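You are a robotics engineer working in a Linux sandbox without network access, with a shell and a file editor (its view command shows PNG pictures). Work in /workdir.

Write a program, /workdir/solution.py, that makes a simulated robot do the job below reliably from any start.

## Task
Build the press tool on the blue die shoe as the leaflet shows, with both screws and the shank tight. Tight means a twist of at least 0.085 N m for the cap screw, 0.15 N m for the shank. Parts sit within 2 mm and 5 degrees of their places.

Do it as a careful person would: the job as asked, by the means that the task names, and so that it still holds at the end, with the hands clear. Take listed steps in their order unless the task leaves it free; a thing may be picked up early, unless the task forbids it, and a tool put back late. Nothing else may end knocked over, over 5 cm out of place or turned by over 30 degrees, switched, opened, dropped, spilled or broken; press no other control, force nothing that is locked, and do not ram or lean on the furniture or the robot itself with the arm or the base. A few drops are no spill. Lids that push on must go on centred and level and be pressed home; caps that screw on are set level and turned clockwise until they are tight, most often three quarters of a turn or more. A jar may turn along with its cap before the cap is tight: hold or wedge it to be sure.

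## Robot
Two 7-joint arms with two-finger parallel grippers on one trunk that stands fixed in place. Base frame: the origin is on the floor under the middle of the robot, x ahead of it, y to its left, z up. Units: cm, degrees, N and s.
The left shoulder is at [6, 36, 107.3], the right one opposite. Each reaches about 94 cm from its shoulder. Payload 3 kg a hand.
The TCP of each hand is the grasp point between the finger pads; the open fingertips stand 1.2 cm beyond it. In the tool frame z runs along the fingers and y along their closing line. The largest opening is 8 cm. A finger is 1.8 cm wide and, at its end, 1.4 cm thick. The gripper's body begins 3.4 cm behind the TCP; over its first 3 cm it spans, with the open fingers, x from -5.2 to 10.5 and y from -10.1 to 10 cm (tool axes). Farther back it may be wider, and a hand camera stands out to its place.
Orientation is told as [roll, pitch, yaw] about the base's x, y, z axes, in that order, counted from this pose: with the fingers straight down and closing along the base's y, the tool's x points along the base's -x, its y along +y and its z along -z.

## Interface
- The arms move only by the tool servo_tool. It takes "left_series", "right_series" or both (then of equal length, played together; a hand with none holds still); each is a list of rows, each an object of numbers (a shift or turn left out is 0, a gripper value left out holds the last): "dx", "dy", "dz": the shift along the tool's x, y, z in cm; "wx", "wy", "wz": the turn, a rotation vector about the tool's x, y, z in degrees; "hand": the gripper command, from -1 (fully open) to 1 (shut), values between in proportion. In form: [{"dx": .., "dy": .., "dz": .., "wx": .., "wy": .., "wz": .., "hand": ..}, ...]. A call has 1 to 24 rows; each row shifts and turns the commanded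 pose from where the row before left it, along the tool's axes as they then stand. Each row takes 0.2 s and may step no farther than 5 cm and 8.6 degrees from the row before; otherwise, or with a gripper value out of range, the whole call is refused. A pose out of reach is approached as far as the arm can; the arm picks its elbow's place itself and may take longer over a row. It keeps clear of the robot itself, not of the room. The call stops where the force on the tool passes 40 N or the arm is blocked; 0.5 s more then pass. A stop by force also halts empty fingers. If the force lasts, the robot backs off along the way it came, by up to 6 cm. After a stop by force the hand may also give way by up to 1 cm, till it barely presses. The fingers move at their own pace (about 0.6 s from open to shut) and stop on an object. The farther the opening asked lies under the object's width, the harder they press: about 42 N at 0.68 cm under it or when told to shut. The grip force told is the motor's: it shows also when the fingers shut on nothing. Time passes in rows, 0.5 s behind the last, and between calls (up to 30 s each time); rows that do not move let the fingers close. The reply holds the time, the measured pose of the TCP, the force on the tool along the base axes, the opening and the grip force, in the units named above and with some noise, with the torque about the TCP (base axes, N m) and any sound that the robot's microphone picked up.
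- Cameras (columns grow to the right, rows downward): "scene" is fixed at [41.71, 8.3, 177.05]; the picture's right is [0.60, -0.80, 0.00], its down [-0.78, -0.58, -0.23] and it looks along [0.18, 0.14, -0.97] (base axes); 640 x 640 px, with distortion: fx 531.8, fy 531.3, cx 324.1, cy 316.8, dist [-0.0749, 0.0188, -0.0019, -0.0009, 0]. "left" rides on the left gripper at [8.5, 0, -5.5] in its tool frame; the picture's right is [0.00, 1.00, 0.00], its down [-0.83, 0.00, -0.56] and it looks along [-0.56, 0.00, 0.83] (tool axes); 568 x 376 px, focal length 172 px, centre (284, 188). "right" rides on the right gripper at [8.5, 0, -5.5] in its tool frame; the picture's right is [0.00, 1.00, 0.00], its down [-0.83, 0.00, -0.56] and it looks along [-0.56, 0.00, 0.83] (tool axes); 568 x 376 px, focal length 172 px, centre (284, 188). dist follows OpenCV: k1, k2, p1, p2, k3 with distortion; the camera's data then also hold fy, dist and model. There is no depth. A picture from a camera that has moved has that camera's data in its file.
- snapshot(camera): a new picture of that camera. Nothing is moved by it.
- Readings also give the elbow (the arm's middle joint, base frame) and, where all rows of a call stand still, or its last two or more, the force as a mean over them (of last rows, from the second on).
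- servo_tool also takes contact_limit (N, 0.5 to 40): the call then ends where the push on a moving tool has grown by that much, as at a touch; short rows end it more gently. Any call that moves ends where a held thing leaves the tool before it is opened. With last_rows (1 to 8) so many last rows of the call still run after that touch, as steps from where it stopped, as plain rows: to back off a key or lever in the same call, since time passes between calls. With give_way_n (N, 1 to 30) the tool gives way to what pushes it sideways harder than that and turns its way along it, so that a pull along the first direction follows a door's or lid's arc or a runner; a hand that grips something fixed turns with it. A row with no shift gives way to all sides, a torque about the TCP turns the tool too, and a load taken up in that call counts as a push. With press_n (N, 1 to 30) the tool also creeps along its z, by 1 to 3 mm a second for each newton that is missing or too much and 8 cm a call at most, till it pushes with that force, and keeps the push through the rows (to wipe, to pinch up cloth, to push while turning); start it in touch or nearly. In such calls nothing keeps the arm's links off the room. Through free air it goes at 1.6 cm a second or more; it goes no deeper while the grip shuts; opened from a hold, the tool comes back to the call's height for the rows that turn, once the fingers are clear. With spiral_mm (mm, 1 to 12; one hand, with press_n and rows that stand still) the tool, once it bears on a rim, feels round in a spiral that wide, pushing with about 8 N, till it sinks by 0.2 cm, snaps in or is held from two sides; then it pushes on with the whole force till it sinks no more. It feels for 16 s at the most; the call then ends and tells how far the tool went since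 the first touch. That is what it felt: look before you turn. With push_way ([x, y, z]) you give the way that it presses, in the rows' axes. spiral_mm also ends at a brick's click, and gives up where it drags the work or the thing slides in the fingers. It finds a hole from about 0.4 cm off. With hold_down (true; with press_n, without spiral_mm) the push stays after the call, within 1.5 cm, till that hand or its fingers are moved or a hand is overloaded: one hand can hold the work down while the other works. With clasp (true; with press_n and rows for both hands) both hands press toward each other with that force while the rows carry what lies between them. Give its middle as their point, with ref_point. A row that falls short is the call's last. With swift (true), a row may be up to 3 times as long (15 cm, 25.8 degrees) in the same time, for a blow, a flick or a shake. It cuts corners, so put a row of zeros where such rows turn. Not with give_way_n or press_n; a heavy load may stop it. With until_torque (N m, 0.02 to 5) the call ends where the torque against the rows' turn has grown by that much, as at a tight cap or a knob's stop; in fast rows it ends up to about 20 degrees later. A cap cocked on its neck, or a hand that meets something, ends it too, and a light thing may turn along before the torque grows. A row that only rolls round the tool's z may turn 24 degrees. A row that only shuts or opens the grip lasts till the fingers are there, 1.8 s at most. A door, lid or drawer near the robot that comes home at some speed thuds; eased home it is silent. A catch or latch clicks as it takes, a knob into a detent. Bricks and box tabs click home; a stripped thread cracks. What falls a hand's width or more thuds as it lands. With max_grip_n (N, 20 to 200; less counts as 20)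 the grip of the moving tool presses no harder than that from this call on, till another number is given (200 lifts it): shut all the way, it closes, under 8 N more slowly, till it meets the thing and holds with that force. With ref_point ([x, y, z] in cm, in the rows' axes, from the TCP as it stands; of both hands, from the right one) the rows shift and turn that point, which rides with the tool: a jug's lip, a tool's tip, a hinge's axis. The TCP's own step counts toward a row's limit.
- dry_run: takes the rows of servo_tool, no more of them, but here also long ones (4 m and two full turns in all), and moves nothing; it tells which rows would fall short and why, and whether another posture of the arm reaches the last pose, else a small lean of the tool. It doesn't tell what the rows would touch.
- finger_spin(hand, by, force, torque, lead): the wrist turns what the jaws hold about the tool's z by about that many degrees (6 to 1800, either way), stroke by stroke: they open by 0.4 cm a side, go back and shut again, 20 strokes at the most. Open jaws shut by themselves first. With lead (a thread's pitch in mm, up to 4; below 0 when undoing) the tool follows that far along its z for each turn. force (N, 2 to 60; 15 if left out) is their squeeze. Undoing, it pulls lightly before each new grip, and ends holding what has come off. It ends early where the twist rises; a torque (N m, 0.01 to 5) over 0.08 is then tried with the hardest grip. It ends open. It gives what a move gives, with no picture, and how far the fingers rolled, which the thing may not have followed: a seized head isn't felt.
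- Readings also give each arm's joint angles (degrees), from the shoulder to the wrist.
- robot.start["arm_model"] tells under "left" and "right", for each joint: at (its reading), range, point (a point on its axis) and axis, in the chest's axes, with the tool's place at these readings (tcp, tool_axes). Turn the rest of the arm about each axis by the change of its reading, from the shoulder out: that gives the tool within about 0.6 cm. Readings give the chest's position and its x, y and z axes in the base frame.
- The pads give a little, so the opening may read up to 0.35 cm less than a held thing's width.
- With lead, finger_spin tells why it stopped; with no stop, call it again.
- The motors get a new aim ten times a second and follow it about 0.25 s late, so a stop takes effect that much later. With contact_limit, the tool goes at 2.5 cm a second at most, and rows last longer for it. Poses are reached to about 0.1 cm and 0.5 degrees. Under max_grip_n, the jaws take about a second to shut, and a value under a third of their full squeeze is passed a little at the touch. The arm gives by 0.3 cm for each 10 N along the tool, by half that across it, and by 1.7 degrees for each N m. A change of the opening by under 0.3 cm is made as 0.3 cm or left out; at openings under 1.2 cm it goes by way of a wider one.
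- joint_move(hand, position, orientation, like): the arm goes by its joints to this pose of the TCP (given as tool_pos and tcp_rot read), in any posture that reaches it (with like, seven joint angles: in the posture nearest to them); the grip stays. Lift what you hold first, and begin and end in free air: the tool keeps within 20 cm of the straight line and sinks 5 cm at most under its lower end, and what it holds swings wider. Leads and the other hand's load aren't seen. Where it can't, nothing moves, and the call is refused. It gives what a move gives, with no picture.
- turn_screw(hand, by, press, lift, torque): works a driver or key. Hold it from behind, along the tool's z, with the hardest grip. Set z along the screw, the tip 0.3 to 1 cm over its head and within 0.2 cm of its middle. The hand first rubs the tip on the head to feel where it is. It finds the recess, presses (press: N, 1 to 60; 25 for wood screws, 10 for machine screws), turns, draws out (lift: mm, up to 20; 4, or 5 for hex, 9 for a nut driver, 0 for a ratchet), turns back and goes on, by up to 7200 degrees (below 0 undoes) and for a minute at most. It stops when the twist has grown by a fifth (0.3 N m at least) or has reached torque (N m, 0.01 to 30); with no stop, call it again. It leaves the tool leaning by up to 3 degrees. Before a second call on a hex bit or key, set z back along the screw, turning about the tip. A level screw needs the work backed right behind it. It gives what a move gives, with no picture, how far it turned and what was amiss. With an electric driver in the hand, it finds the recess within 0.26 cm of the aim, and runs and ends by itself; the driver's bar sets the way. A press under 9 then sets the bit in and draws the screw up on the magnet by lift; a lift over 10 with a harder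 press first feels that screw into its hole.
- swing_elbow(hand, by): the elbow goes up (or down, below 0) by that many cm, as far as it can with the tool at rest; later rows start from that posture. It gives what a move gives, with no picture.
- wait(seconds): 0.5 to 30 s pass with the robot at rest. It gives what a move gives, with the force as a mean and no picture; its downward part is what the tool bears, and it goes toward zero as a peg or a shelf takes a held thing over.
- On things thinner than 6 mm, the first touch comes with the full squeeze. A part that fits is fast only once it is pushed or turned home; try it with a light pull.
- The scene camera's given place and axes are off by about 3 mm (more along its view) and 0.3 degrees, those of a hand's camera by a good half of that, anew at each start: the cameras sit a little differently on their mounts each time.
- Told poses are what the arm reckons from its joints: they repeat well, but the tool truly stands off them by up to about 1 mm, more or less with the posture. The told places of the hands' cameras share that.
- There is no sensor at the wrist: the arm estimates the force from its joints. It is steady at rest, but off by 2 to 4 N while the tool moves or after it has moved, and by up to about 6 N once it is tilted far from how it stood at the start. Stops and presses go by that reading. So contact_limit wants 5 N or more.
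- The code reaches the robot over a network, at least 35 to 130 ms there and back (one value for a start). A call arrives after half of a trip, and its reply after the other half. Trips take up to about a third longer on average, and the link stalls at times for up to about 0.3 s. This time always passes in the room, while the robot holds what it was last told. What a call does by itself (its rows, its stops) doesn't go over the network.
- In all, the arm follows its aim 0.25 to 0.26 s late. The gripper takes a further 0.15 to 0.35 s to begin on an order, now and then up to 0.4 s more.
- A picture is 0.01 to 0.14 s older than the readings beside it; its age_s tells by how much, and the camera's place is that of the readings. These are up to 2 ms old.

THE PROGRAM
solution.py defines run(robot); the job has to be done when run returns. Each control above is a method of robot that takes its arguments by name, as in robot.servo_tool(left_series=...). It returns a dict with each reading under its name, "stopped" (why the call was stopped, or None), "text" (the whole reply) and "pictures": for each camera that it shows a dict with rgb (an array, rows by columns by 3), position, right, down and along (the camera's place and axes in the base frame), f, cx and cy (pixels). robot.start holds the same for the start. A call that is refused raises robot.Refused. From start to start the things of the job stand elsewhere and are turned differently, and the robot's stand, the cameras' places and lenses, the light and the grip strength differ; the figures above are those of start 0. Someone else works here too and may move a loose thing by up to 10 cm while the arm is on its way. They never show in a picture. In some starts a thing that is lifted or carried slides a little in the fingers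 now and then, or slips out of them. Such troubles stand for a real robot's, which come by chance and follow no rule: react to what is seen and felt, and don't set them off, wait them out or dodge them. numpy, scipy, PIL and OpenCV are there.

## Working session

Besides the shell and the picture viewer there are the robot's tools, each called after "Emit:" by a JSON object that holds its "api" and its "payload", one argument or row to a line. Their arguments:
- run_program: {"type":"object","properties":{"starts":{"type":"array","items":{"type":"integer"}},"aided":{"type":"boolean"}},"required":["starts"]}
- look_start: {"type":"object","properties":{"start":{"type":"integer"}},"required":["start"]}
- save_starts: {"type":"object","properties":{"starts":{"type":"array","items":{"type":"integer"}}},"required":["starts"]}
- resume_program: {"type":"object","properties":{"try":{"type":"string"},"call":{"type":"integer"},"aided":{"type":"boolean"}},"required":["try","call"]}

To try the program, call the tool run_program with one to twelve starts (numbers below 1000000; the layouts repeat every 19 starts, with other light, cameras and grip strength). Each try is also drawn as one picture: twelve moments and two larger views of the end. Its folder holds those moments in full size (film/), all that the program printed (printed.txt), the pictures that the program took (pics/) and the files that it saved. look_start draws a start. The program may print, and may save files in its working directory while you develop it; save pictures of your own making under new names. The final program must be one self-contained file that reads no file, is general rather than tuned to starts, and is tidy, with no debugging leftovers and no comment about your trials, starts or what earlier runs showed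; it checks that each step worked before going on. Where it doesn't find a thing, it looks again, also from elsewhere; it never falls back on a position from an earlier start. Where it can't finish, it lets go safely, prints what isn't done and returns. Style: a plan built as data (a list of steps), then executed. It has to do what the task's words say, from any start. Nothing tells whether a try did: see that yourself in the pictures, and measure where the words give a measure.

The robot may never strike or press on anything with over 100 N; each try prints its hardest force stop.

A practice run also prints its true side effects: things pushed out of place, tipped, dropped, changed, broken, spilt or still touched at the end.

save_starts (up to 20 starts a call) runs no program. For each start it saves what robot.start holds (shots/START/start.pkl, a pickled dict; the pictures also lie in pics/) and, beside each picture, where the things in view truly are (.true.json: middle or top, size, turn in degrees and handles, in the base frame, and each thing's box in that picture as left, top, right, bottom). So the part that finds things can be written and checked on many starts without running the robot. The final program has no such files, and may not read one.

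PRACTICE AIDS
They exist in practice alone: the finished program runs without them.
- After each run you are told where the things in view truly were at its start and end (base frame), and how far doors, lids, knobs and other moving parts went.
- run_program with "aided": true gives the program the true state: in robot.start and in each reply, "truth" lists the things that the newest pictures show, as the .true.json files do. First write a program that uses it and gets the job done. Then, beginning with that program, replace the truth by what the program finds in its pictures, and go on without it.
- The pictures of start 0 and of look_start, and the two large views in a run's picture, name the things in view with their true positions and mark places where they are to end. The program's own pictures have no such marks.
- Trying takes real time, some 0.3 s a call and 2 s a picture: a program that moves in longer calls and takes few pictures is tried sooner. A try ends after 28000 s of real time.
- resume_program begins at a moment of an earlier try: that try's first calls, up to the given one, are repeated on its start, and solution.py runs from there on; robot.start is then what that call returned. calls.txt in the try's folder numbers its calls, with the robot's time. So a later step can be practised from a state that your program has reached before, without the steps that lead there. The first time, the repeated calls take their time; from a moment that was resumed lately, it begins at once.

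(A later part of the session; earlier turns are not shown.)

Emit:
{"api": "run_program", "payload": {
  "starts": [150,151,152,153,154,155,156,157,158,159],
  "aided": false
}}

```text
start 150: the program ran to its end; ended at 1502 s after 904 calls; force stops 0; side effects: none; picture: runs/042_start150/film.png
truly, at the start (base frame, cm): guide pillar middle [60.4, 40.9, 79.3], turned -100.0 degrees; die bush middle [64.4, 11.9, 75.1], turned -177.0 degrees; die spring middle [63.8, 3.1, 75.5], turned -15.0 degrees; punch middle [59.6, 36.5, 77.3], turned -100.0 degrees; guide pillar middle [55.7, 41.7, 79.3], turned -100.0 degrees; die bush middle [68.6, 6.6, 75.1], turned 154.0 degrees; die spring middle [43.2, 19.2, 75.5], turned -35.0 degrees; punch middle [54.9, 37.3, 77.3], turned -100.0 degrees; stripper plate middle [46.1, -13.7, 75.8], turned -102.0 degrees; punch plate middle [53.1, -15.2, 76.0], turned -102.0 degrees; clamp bridge middle [60.2, -16.6, 76.3], turned -102.0 degrees; cap screw middle [58.9, 32.5, 76.7], turned -100.0 degrees; cap screw middle [54.2, 33.4, 76.7], turned -100.0 degrees; shank middle [55.7, 28.0, 77.6], turned -100.0 degrees; white tool block middle [56.7, 33.9, 75.3], turned -100.0 degrees; wooden rest middle [53.1, -15.2, 74.7], turned -102.0 degrees
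truly, at the end (base frame, cm): guide pillar middle [56.0, 13.2, 79.0], turned -124.0 degrees; die spring middle [56.0, 0.8, 80.0], turned -75.0 degrees; guide pillar middle [56.0, 0.8, 79.0], turned -146.0 degrees; die spring middle [56.0, 13.2, 80.0], turned -33.0 degrees; stripper plate middle [56.0, 7.0, 78.1], turned -90.0 degrees; punch plate middle [56.1, 7.0, 82.1], turned -90.0 degrees; clamp bridge middle [56.0, 7.0, 83.6], turned -90.0 degrees; cap screw middle [56.1, 10.7, 83.6], turned -147.0 degrees; cap screw middle [56.1, 3.3, 83.6], turned -153.0 degrees; shank middle [56.0, 7.0, 85.6], turned -121.0 degrees; hex driver middle [73.7, -21.3, 80.9], turned -81.0 degrees; new wheel middle [55.0, 72.0, 75.6], turned -90.0 degrees; driver stand middle [73.8, -21.3, 76.0], turned -81.0 degrees; wooden rest middle [53.1, -15.2, 74.7], turned -102.0 degrees; white tool block middle [56.7, 33.9, 75.3], turned -100.0 degrees
put in the clamp bridge: the right arm did not get there: stopped in row 3 (right hand): the held thing left the tool
The press tool is built.

start 151: the program ran to its end; ended at 1402 s after 851 calls; force stops 0; side effects: none; picture: runs/042_start151/film.png
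truly, at the start (base frame, cm): guide pillar middle [64.2, 24.8, 79.3], turned -101.0 degrees; die bush middle [79.3, 5.0, 75.1], turned -60.0 degrees; die spring middle [82.3, -9.5, 75.5], turned 44.0 degrees; punch middle [63.3, 20.3, 77.3], turned -101.0 degrees; guide pillar middle [59.5, 25.7, 79.3], turned -101.0 degrees; die bush middle [78.0, 23.2, 75.1], turned -120.0 degrees; die spring middle [77.8, -2.8, 75.5], turned -82.0 degrees; punch middle [58.6, 21.2, 77.3], turned -101.0 degrees; stripper plate middle [59.7, -34.5, 75.8], turned -86.0 degrees; punch plate middle [66.9, -34.0, 76.0], turned -86.0 degrees; clamp bridge middle [74.1, -33.5, 76.3], turned -86.0 degrees; cap screw middle [62.6, 16.4, 76.7], turned -101.0 degrees; cap screw middle [57.9, 17.3, 76.7], turned -101.0 degrees; shank middle [59.3, 12.0, 77.6], turned -101.0 degrees; white tool block middle [60.4, 17.9, 75.3], turned -101.0 degrees; wooden rest middle [66.9, -34.0, 74.7], turned -86.0 degrees
truly, at the end (base frame, cm): guide pillar middle [71.0, -14.2, 79.0], turned -79.0 degrees; die spring middle [71.0, -14.2, 80.0], turned -36.0 degrees; guide pillar middle [71.0, -1.8, 79.0], turned -124.0 degrees; die spring middle [71.0, -1.8, 80.0], turned -22.0 degrees; punch middle [71.0, -6.5, 80.7], turned -119.0 degrees; stripper plate middle [71.0, -8.0, 78.1], turned -89.0 degrees; punch plate middle [71.0, -8.0, 82.1], turned -90.0 degrees; clamp bridge middle [71.0, -8.0, 83.6], turned -90.0 degrees; cap screw middle [71.0, -4.3, 83.6], turned -153.0 degrees; cap screw middle [71.0, -11.7, 83.6], turned -158.0 degrees; shank middle [71.0, -8.0, 85.6], turned -108.0 degrees; new wheel middle [70.0, 57.0, 75.6], turned -90.0 degrees; wooden rest middle [66.9, -34.0, 74.7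], turned -86.0 degrees; wheel guard middle [75.0, 78.0, 85.6], turned -90.0 degrees; hex driver middle [83.9, -28.6, 80.9], turned -83.0 degrees; worn wheel middle [75.0, 78.0, 83.0], turned -90.0 degrees
The press tool is built.

start 152: the program ran to its end; ended at 1480 s after 883 calls; force stops 0; side effects: none; picture: runs/042_start152/film.png
truly, at the start (base frame, cm): guide pillar middle [57.5, 43.9, 79.3], turned -85.0 degrees; die bush middle [51.7, 11.9, 75.1], turned 88.0 degrees; die spring middle [82.4, 13.4, 75.5], turned 114.0 degrees; punch middle [57.8, 39.4, 77.3], turned -85.0 degrees; guide pillar middle [52.7, 43.5, 79.3], turned -85.0 degrees; die bush middle [60.2, 19.7, 75.1], turned 7.0 degrees; die spring middle [74.3, 20.2, 75.5], turned 88.0 degrees; punch middle [53.0, 39.0, 77.3], turned -85.0 degrees; stripper plate middle [53.4, -15.1, 75.8], turned -91.0 degrees; punch plate middle [60.6, -15.2, 76.0], turned -91.0 degrees; clamp bridge middle [67.8, -15.3, 76.3], turned -91.0 degrees; cap screw middle [58.1, 35.4, 76.7], turned -85.0 degrees; cap screw middle [53.4, 35.0, 76.7], turned -85.0 degrees; shank middle [56.1, 30.2, 77.6], turned -85.0 degrees; wooden rest middle [60.6, -15.2, 74.7], turned -91.0 degrees; white tool block middle [55.7, 36.2, 75.3], turned -85.0 degrees
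truly, at the end (base frame, cm): guide pillar middle [66.0, 0.8, 79.0], turned -124.0 degrees; die spring middle [66.0, 0.8, 80.0], turned 44.0 degrees; guide pillar middle [66.0, 13.2, 79.0], turned -124.0 degrees; die spring middle [66.0, 13.2, 80.0], turned 99.0 degrees; stripper plate middle [66.0, 7.0, 78.1], turned -89.0 degrees; punch plate middle [66.0, 7.0, 82.1], turned -90.0 degrees; clamp bridge middle [66.0, 7.0, 83.6], turned -90.0 degrees; cap screw middle [66.0, 10.7, 83.6], turned -140.0 degrees; cap screw middle [66.0, 3.3, 83.6], turned -140.0 degrees; shank middle [66.0, 7.0, 85.6], turned -97.0 degrees; hex driver middle [81.4, -21.0, 80.9], turned -94.0 degrees; wooden rest middle [60.6, -15.2, 74.7], turned -91.0 degrees; white tool block middle [55.7, 36.2, 75.3], turned -85.0 degrees; new wheel middle [65.0, 72.0, 75.6], turned -90.0 degrees; driver stand middle [81.2, -21.3, 76.0], turned -95.0 degrees
put in the left die bush: the die bush is no longer where it was
The press tool is built.

start 153: the program ran to its end; ended at 1498 s after 854 calls; force stops 0; side effects: none; picture: runs/042_start153/film.png
truly, at the start (base frame, cm): guide pillar middle [66.1, 29.0, 79.3], turned -104.0 degrees; die bush middle [61.9, 40.3, 75.1], turned 64.0 degrees; die spring middle [81.5, 27.1, 75.5], turned -108.0 degrees; punch middle [65.0, 24.6, 77.3], turned -104.0 degrees; guide pillar middle [61.5, 30.2, 79.3], turned -104.0 degrees; die bush middle [47.6, 0.9, 75.1], turned 65.0 degrees; die spring middle [51.7, 9.4, 75.5], turned -118.0 degrees; punch middle [60.4, 25.8, 77.3], turned -104.0 degrees; stripper plate middle [48.8, -33.4, 75.8], turned -84.0 degrees; punch plate middle [56.0, -32.6, 76.0], turned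 -84.0 degrees; clamp bridge middle [63.1, -31.8, 76.3], turned -84.0 degrees; cap screw middle [64.0, 20.7, 76.7], turned -104.0 degrees; cap screw middle [59.4, 21.9, 76.7], turned -104.0 degrees; shank middle [60.4, 16.5, 77.6], turned -104.0 degrees; hex driver middle [68.8, -16.2, 80.9], turned -128.0 degrees; driver stand middle [69.0, -16.2, 76.0], turned -128.0 degrees
truly, at the end (base frame, cm): guide pillar middle [61.0, 3.2, 79.0], turned -124.0 degrees; die bush middle [61.0, -1.5, 76.6], turned 24.0 degrees; die spring middle [61.0, 3.2, 80.0], turned -138.0 degrees; punch middle [61.1, -4.5, 80.7], turned -126.0 degrees; guide pillar middle [61.1, -9.2, 79.0], turned -124.0 degrees; die bush middle [61.0, -4.5, 76.6], turned 55.0 degrees; die spring middle [61.1, -9.2, 80.0], turned -169.0 degrees; punch middle [61.1, -1.5, 80.7], turned -124.0 degrees; stripper plate middle [61.0, -3.0, 78.1], turned -89.0 degrees; punch plate middle [61.1, -3.0, 82.1], turned -90.0 degrees; clamp bridge middle [61.0, -3.0, 83.6], turned -90.0 degrees; cap screw middle [61.1, -6.7, 83.6], turned -159.0 degrees; cap screw middle [61.0, 0.7, 83.6], turned -154.0 degrees; shank middle [61.0, -3.0, 85.6], turned -117.0 degrees; wooden rest middle [56.0, -32.6, 74.7], turned -84.0 degrees; hex driver middle [68.8, -16.5, 80.9], turned -127.0 degrees
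put in the left die spring: the die spring is no longer where it was
The press tool is built.

start 154: the program ran to its end; ended at 1510 s after 872 calls; force stops 0; side effects: none; picture: runs/042_start154/film.png
truly, at the start (base frame, cm): guide pillar middle [73.9, 20.8, 79.3], turned -84.0 degrees; die bush middle [82.3, 20.9, 75.1], turned -146.0 degrees; die spring middle [84.7, -5.3, 75.5], turned -151.0 degrees; punch middle [74.4, 16.3, 77.3], turned -84.0 degrees; guide pillar middle [69.2, 20.3, 79.3], turned -84.0 degrees; die bush middle [62.9, -7.8, 75.1], turned -120.0 degrees; die spring middle [84.7, -20.7, 75.5], turned 178.0 degrees; punch middle [69.6, 15.8, 77.3], turned -84.0 degrees; stripper plate middle [59.1, -36.8, 75.8], turned -84.0 degrees; punch plate middle [66.3, -36.1, 76.0], turned -84.0 degrees; clamp bridge middle [73.4, -35.3, 76.3], turned -84.0 degrees; cap screw middle [74.8, 12.4, 76.7], turned -84.0 degrees; cap screw middle [70.1, 11.9, 76.7], turned -84.0 degrees; shank middle [73.0, 7.1, 77.6], turned -84.0 degrees; wooden rest middle [66.3, -36.1, 74.7], turned -84.0 degrees; white tool block middle [72.3, 13.1, 75.3], turned -84.0 degrees
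truly, at the end (base frame, cm): guide pillar middle [71.0, -6.8, 79.0], turned -124.0 degrees; die spring middle [71.0, -6.8, 80.0], turned 89.0 degrees; guide pillar middle [71.0, -19.2, 79.0], turned -79.0 degrees; die spring middle [71.0, -19.2, 80.0], turned -153.0 degrees; stripper plate middle [71.0, -13.0, 78.1], turned -89.0 degrees; punch plate middle [71.0, -13.0, 82.1], turned -90.0 degrees; clamp bridge middle [71.0, -13.0, 83.6], turned -90.0 degrees; cap screw middle [71.0, -9.3, 83.6], turned -136.0 degrees; cap screw middle [71.0, -16.7, 83.6], turned -148.0 degrees; shank middle [71.0, -13.0, 85.6], turned -78.0 degrees; hex driver middle [84.7, -43.1, 80.9], turned -53.0 degrees; wooden rest middle [66.3, -36.1, 74.7], turned -84.0 degrees; driver stand middle [84.8, -42.9, 76.0], turned -53.0 degrees
The press tool is built.

start 155: the program ran to its end; ended at 1431 s after 834 calls; force stops 0; side effects: none; picture: runs/042_start155/film.png
truly, at the start (base frame, cm): guide pillar middle [57.2, 28.9, 79.3], turned -118.0 degrees; die bush middle [64.7, 47.9, 75.1], turned -113.0 degrees; die spring middle [73.3, 8.1, 75.5], turned 178.0 degrees; punch middle [55.0, 24.9, 77.3], turned -118.0 degrees; guide pillar middle [52.9, 31.2, 79.3], turned -118.0 degrees; die bush middle [72.1, 21.9, 75.1], turned -126.0 degrees; die spring middle [73.1, -4.6, 75.5], turned -126.0 degrees; punch middle [50.8, 27.2, 77.3], turned -118.0 degrees; stripper plate middle [48.8, -25.3, 75.8], turned -68.0 degrees; punch plate middle [55.4, -22.6, 76.0], turned -68.0 degrees; clamp bridge middle [62.1, -19.9, 76.3], turned -68.0 degrees; cap screw middle [53.1, 21.4, 76.7], turned -118.0 degrees; cap screw middle [48.9, 23.7, 76.7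], turned -118.0 degrees; shank middle [48.6, 18.2, 77.6], turned -118.0 degrees; white tool block middle [51.5, 23.4, 75.3], turned -118.0 degrees; wooden rest middle [55.4, -22.6, 74.7], turned -68.0 degrees
truly, at the end (base frame, cm): guide pillar middle [61.1, -4.3, 79.0], turned -146.0 degrees; die spring middle [61.0, 8.2, 80.0], turned 148.0 degrees; guide pillar middle [61.0, 8.2, 79.0], turned -146.0 degrees; die spring middle [61.1, -4.3, 80.0], turned -86.0 degrees; stripper plate middle [61.0, 1.9, 78.1], turned -89.0 degrees; punch plate middle [61.1, 2.0, 82.1], turned -90.0 degrees; clamp bridge middle [61.0, 2.0, 83.6], turned -90.0 degrees; cap screw middle [61.1, 5.7, 83.6], turned -165.0 degrees; cap screw middle [61.1, -1.7, 83.6], turned -177.0 degrees; shank middle [61.0, 2.0, 85.6], turned -127.0 degrees; new wheel middle [60.0, 67.0, 75.6], turned -90.0 degrees; hex driver middle [76.6, -19.6, 80.9], turned -80.0 degrees; wooden rest middle [55.4, -22.6, 74.7], turned -68.0 degrees; driver stand middle [76.6, -19.6, 76.0], turned -80.0 degrees; white tool block middle [51.5, 23.4, 75.3], turned -118.0 degrees
The press tool is built.

start 156: the program ran to its end; ended at 1399 s after 832 calls; force stops 0; side effects: none; picture: runs/042_start156/film.png
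truly, at the start (base frame, cm): guide pillar middle [56.9, 23.2, 79.3], turned -80.0 degrees; die bush middle [77.5, 27.1, 75.1], turned -74.0 degrees; die spring middle [48.8, -8.2, 75.5], turned 117.0 degrees; punch middle [57.6, 18.8, 77.3], turned -80.0 degrees; guide pillar middle [52.1, 22.4, 79.3], turned -80.0 degrees; die bush middle [53.6, -15.6, 75.1], turned 5.0 degrees; die spring middle [68.9, 15.6, 75.5], turned -125.0 degrees; punch middle [52.9, 18.0, 77.3], turned -80.0 degrees; stripper plate middle [56.1, -33.9, 75.8], turned -80.0 degrees; punch plate middle [63.2, -32.7, 76.0], turned -80.0 degrees; clamp bridge middle [70.3, -31.5, 76.3], turned -80.0 degrees; cap screw middle [58.3, 14.9, 76.7], turned -80.0 degrees; cap screw middle [53.5, 14.1, 76.7], turned -80.0 degrees; shank middle [56.7, 9.5, 77.6], turned -80.0 degrees; white tool block middle [55.7, 15.4, 75.3], turned -80.0 degrees; wooden rest middle [63.2, -32.7, 74.7], turned -80.0 degrees
truly, at the end (base frame, cm): guide pillar middle [65.9, -6.8, 79.0], turned -124.0 degrees; die spring middle [66.0, -6.8, 80.0], turned 129.0 degrees; guide pillar middle [66.0, -19.2, 79.0], turned -124.0 degrees; die spring middle [66.0, -19.2, 80.0], turned -126.0 degrees; stripper plate middle [66.0, -13.0, 78.1], turned -89.0 degrees; punch plate middle [65.9, -12.9, 82.1], turned -90.0 degrees; clamp bridge middle [66.0, -13.0, 83.6], turned -90.0 degrees; cap screw middle [65.9, -9.2, 83.6], turned -141.0 degrees; cap screw middle [65.9, -16.6, 83.6], turned -153.0 degrees; shank middle [66.0, -13.0, 85.6], turned -87.0 degrees; hex driver middle [73.0, -47.0, 80.9], turned -77.0 degrees; new wheel middle [65.0, 52.0, 75.6], turned -90.0 degrees; driver stand middle [73.3, -47.0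, 76.0], turned -76.0 degrees; wooden rest middle [63.2, -32.7, 74.7], turned -80.0 degrees
The press tool is built.

start 157: the program ran to its end; ended at 1836 s after 1122 calls; force stops 0; side effects: none; picture: runs/042_start157/film.png
truly, at the start (base frame, cm): guide pillar middle [65.5, 29.1, 79.3], turned -103.0 degrees; die bush middle [61.5, 5.3, 75.1], turned -152.0 degrees; die spring middle [73.7, 21.7, 75.5], turned 176.0 degrees; punch middle [64.5, 24.7, 77.3], turned -103.0 degrees; guide pillar middle [60.8, 30.2, 79.3], turned -103.0 degrees; die bush middle [57.9, 0.0, 75.1], turned -81.0 degrees; die spring middle [88.5, 13.6, 75.5], turned 107.0 degrees; punch middle [59.8, 25.8, 77.3], turned -103.0 degrees; stripper plate middle [61.3, -13.4, 75.8], turned -116.0 degrees; punch plate middle [67.8, -16.6, 76.0], turned -116.0 degrees; clamp bridge middle [74.3, -19.7, 76.3], turned -116.0 degrees; cap screw middle [63.6, 20.8, 76.7], turned -103.0 degrees; cap screw middle [58.9, 21.9, 76.7], turned -103.0 degrees; shank middle [60.1, 16.5, 77.6], turned -103.0 degrees; white tool block middle [61.5, 22.3, 75.3], turned -103.0 degrees; wooden rest middle [67.8, -16.6, 74.7], turned -116.0 degrees
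truly, at the end (base frame, cm): guide pillar middle [71.0, 13.2, 79.0], turned -101.0 degrees; die spring middle [71.0, 0.8, 80.0], turned 165.0 degrees; guide pillar middle [71.0, 0.8, 79.0], turned -124.0 degrees; die spring middle [71.0, 13.2, 80.0], turned 158.0 degrees; stripper plate middle [71.0, 7.0, 78.1], turned -89.0 degrees; punch plate middle [71.0, 7.0, 82.1], turned -90.0 degrees; clamp bridge middle [71.0, 7.0, 83.6], turned -90.0 degrees; cap screw middle [71.0, 3.3, 83.6], turned -147.0 degrees; cap screw middle [71.0, 10.7, 83.6], turned -136.0 degrees; shank middle [71.0, 7.0, 85.6], turned -107.0 degrees; wooden rest middle [67.8, -16.6, 74.7], turned -116.0 degrees; hex driver middle [86.1, -22.2, 80.9], turned -82.0 degrees; new wheel middle [70.0, 72.0, 75.6], turned -90.0 degrees; driver stand middle [86.3, -22.1, 76.0], turned -82.0 degrees
put in the left die bush: the die bush does not go in
put in the left die bush: the left arm did not get there: stopped in row 12 (left hand): the held thing left the tool
put in the left die bush: the left arm did not get there: stopped in row 5 (left hand): the held thing left the tool
The press tool is built.

start 158: the program ran to its end; ended at 1463 s after 862 calls; force stops 0; side effects: none; picture: runs/042_start158/film.png
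truly, at the start (base frame, cm): guide pillar middle [54.3, 24.7, 79.3], turned -89.0 degrees; die bush middle [69.7, -3.1, 75.1], turned -24.0 degrees; die spring middle [55.5, 4.1, 75.5], turned -103.0 degrees; punch middle [54.4, 20.2, 77.3], turned -89.0 degrees; guide pillar middle [49.5, 24.6, 79.3], turned -89.0 degrees; die bush middle [72.3, -15.1, 75.1], turned 129.0 degrees; die spring middle [67.3, 24.3, 75.5], turned 25.0 degrees; punch middle [49.6, 20.1, 77.3], turned -89.0 degrees; stripper plate middle [48.2, -33.1, 75.8], turned -108.0 degrees; punch plate middle [55.1, -35.4, 76.0], turned -108.0 degrees; clamp bridge middle [61.9, -37.7, 76.3], turned -108.0 degrees; cap screw middle [54.5, 16.2, 76.7], turned -89.0 degrees; cap screw middle [49.7, 16.1, 76.7], turned -89.0 degrees; shank middle [52.2, 11.1, 77.6], turned -89.0 degrees; white tool block middle [52.0, 17.1, 75.3], turned -89.0 degrees; hex driver middle [74.8, -33.0, 80.9], turned -111.0 degrees
truly, at the end (base frame, cm): guide pillar middle [61.0, -6.8, 79.0], turned -124.0 degrees; die spring middle [61.0, -6.8, 80.0], turned -104.0 degrees; guide pillar middle [61.0, -19.2, 79.0], turned -124.0 degrees; die spring middle [61.0, -19.2, 80.0], turned -5.0 degrees; stripper plate middle [61.0, -13.0, 78.1], turned -89.0 degrees; punch plate middle [61.0, -13.0, 82.1], turned -90.0 degrees; clamp bridge middle [61.0, -13.0, 83.6], turned -90.0 degrees; cap screw middle [61.0, -9.3, 83.6], turned -135.0 degrees; cap screw middle [61.0, -16.7, 83.6], turned -146.0 degrees; shank middle [61.0, -13.0, 85.6], turned -108.0 degrees; wheel guard middle [65.0, 73.0, 85.6], turned -90.0 degrees; new wheel middle [60.0, 52.0, 75.6], turned -90.0 degrees; worn wheel middle [65.0, 73.0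, 83.0], turned -90.0 degrees; hex driver middle [75.1, -32.6, 80.9], turned -111.0 degrees; wooden rest middle [55.1, -35.4, 74.7], turned -108.0 degrees; driver stand middle [75.0, -32.9, 76.0], turned -111.0 degrees
put in the punch plate: the punch plate does not go in
The press tool is built.

start 159: the program ran to its end; ended at 1464 s after 871 calls; force stops 0; side effects: none; picture: runs/042_start159/film.png
truly, at the start (base frame, cm): guide pillar middle [56.2, 31.6, 79.3], turned -115.0 degrees; die bush middle [52.9, 10.0, 75.1], turned 76.0 degrees; die spring middle [69.8, 6.6, 75.5], turned 34.0 degrees; punch middle [54.3, 27.6, 77.3], turned -115.0 degrees; guide pillar middle [51.9, 33.7, 79.3], turned -115.0 degrees; die bush middle [54.3, 1.1, 75.1], turned -19.0 degrees; die spring middle [49.5, -1.9, 75.5], turned 17.0 degrees; punch middle [49.9, 29.6, 77.3], turned -115.0 degrees; stripper plate middle [48.1, -18.4, 75.8], turned -108.0 degrees; punch plate middle [54.9, -20.6, 76.0], turned -108.0 degrees; clamp bridge middle [61.7, -22.9, 76.3], turned -108.0 degrees; cap screw middle [52.6, 24.0, 76.7], turned -115.0 degrees; cap screw middle [48.2, 26.0, 76.7], turned -115.0 degrees; shank middle [48.3, 20.4, 77.6], turned -115.0 degrees; wooden rest middle [54.9, -20.6, 74.7], turned -108.0 degrees; white tool block middle [50.8, 25.9, 75.3], turned -115.0 degrees
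truly, at the end (base frame, cm): guide pillar middle [61.1, -4.2, 79.0], turned -146.0 degrees; die spring middle [61.0, -4.2, 80.0], turned 83.0 degrees; guide pillar middle [61.0, 8.2, 79.0], turned -146.0 degrees; die spring middle [61.0, 8.2, 80.0], turned 66.0 degrees; stripper plate middle [61.0, 2.0, 78.1], turned -89.0 degrees; punch plate middle [61.1, 2.0, 82.1], turned -90.0 degrees; clamp bridge middle [61.0, 2.0, 83.6], turned -90.0 degrees; cap screw middle [61.1, -1.7, 83.6], turned -178.0 degrees; cap screw middle [61.1, 5.7, 83.6], turned -166.0 degrees; shank middle [61.0, 2.0, 85.6], turned -128.0 degrees; wooden rest middle [54.9, -20.6, 74.7], turned -108.0 degrees; hex driver middle [83.3, -24.4, 80.9], turned -108.0 degrees; driver stand middle [83.4, -24.4, 76.0], turned -108.0 degrees; white tool block middle [50.8, 25.9, 75.3], turned -115.0 degrees
put in the right die bush: the die bush does not go in
The press tool is built.
```

```bash
cd /workdir && python3 dev/hidden.py /tmp/h.png 042_start150:56,7 042_start151:71,-8 042_start152:66,7 042_start153:61,-3 042_start154:71,-13 042_start155:61,2 042_start156:66,-13 042_start157:71,7 042_start158:61,-13 042_start159:61,2; cmp solution.py runs/042_start159/solution.py && cmp solution.py runs/041_start140/solution.py && echo same; for p in "left the tool" "does not go in" "no longer where" "nowhere to be seen" "is built"; do echo "$p: $(cat runs/04[12]_*/printed.txt | grep -c "$p") in $(grep -l "$p" runs/04[12]_*/printed.txt | wc -l) tries"; done
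```

```text
same
left the tool: 12 in 7 tries
does not go in: 9 in 6 tries
no longer where: 4 in 4 tries
nowhere to be seen: 1 in 1 tries
is built: 20 in 20 tries
```

View /tmp/h.png

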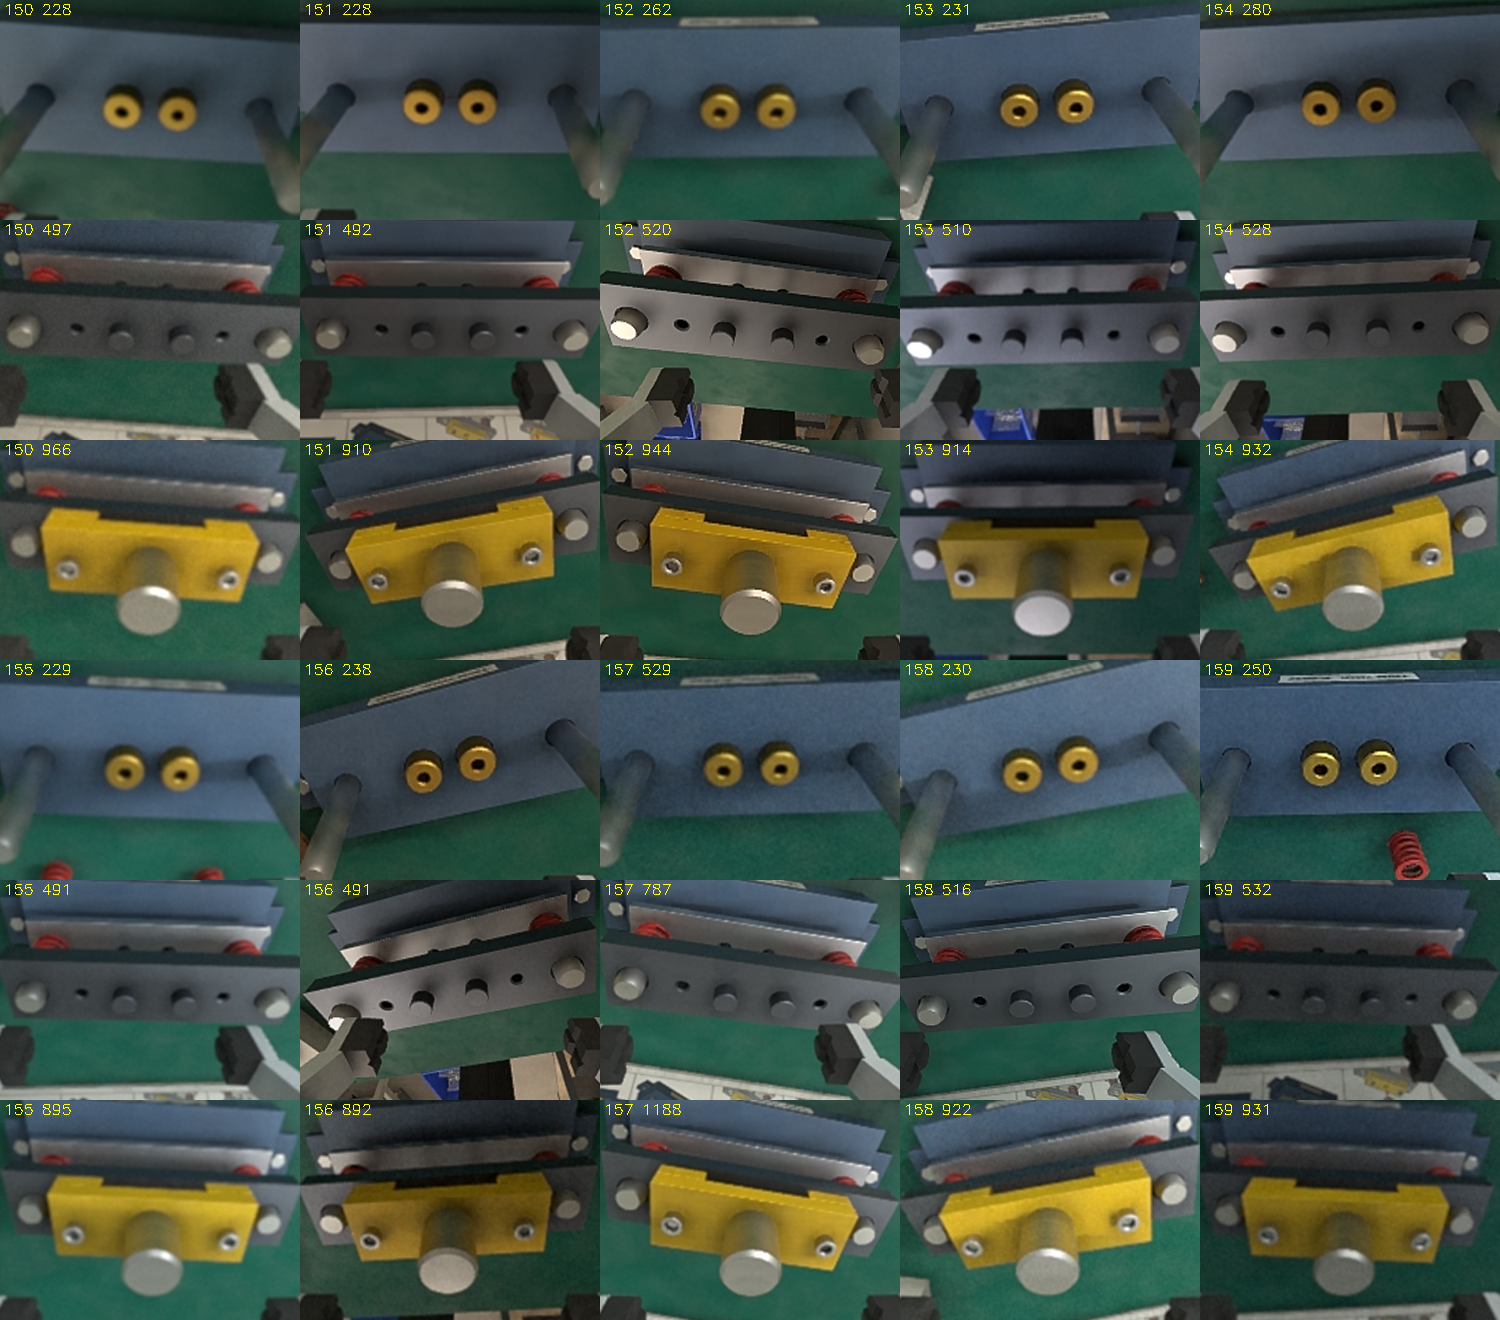

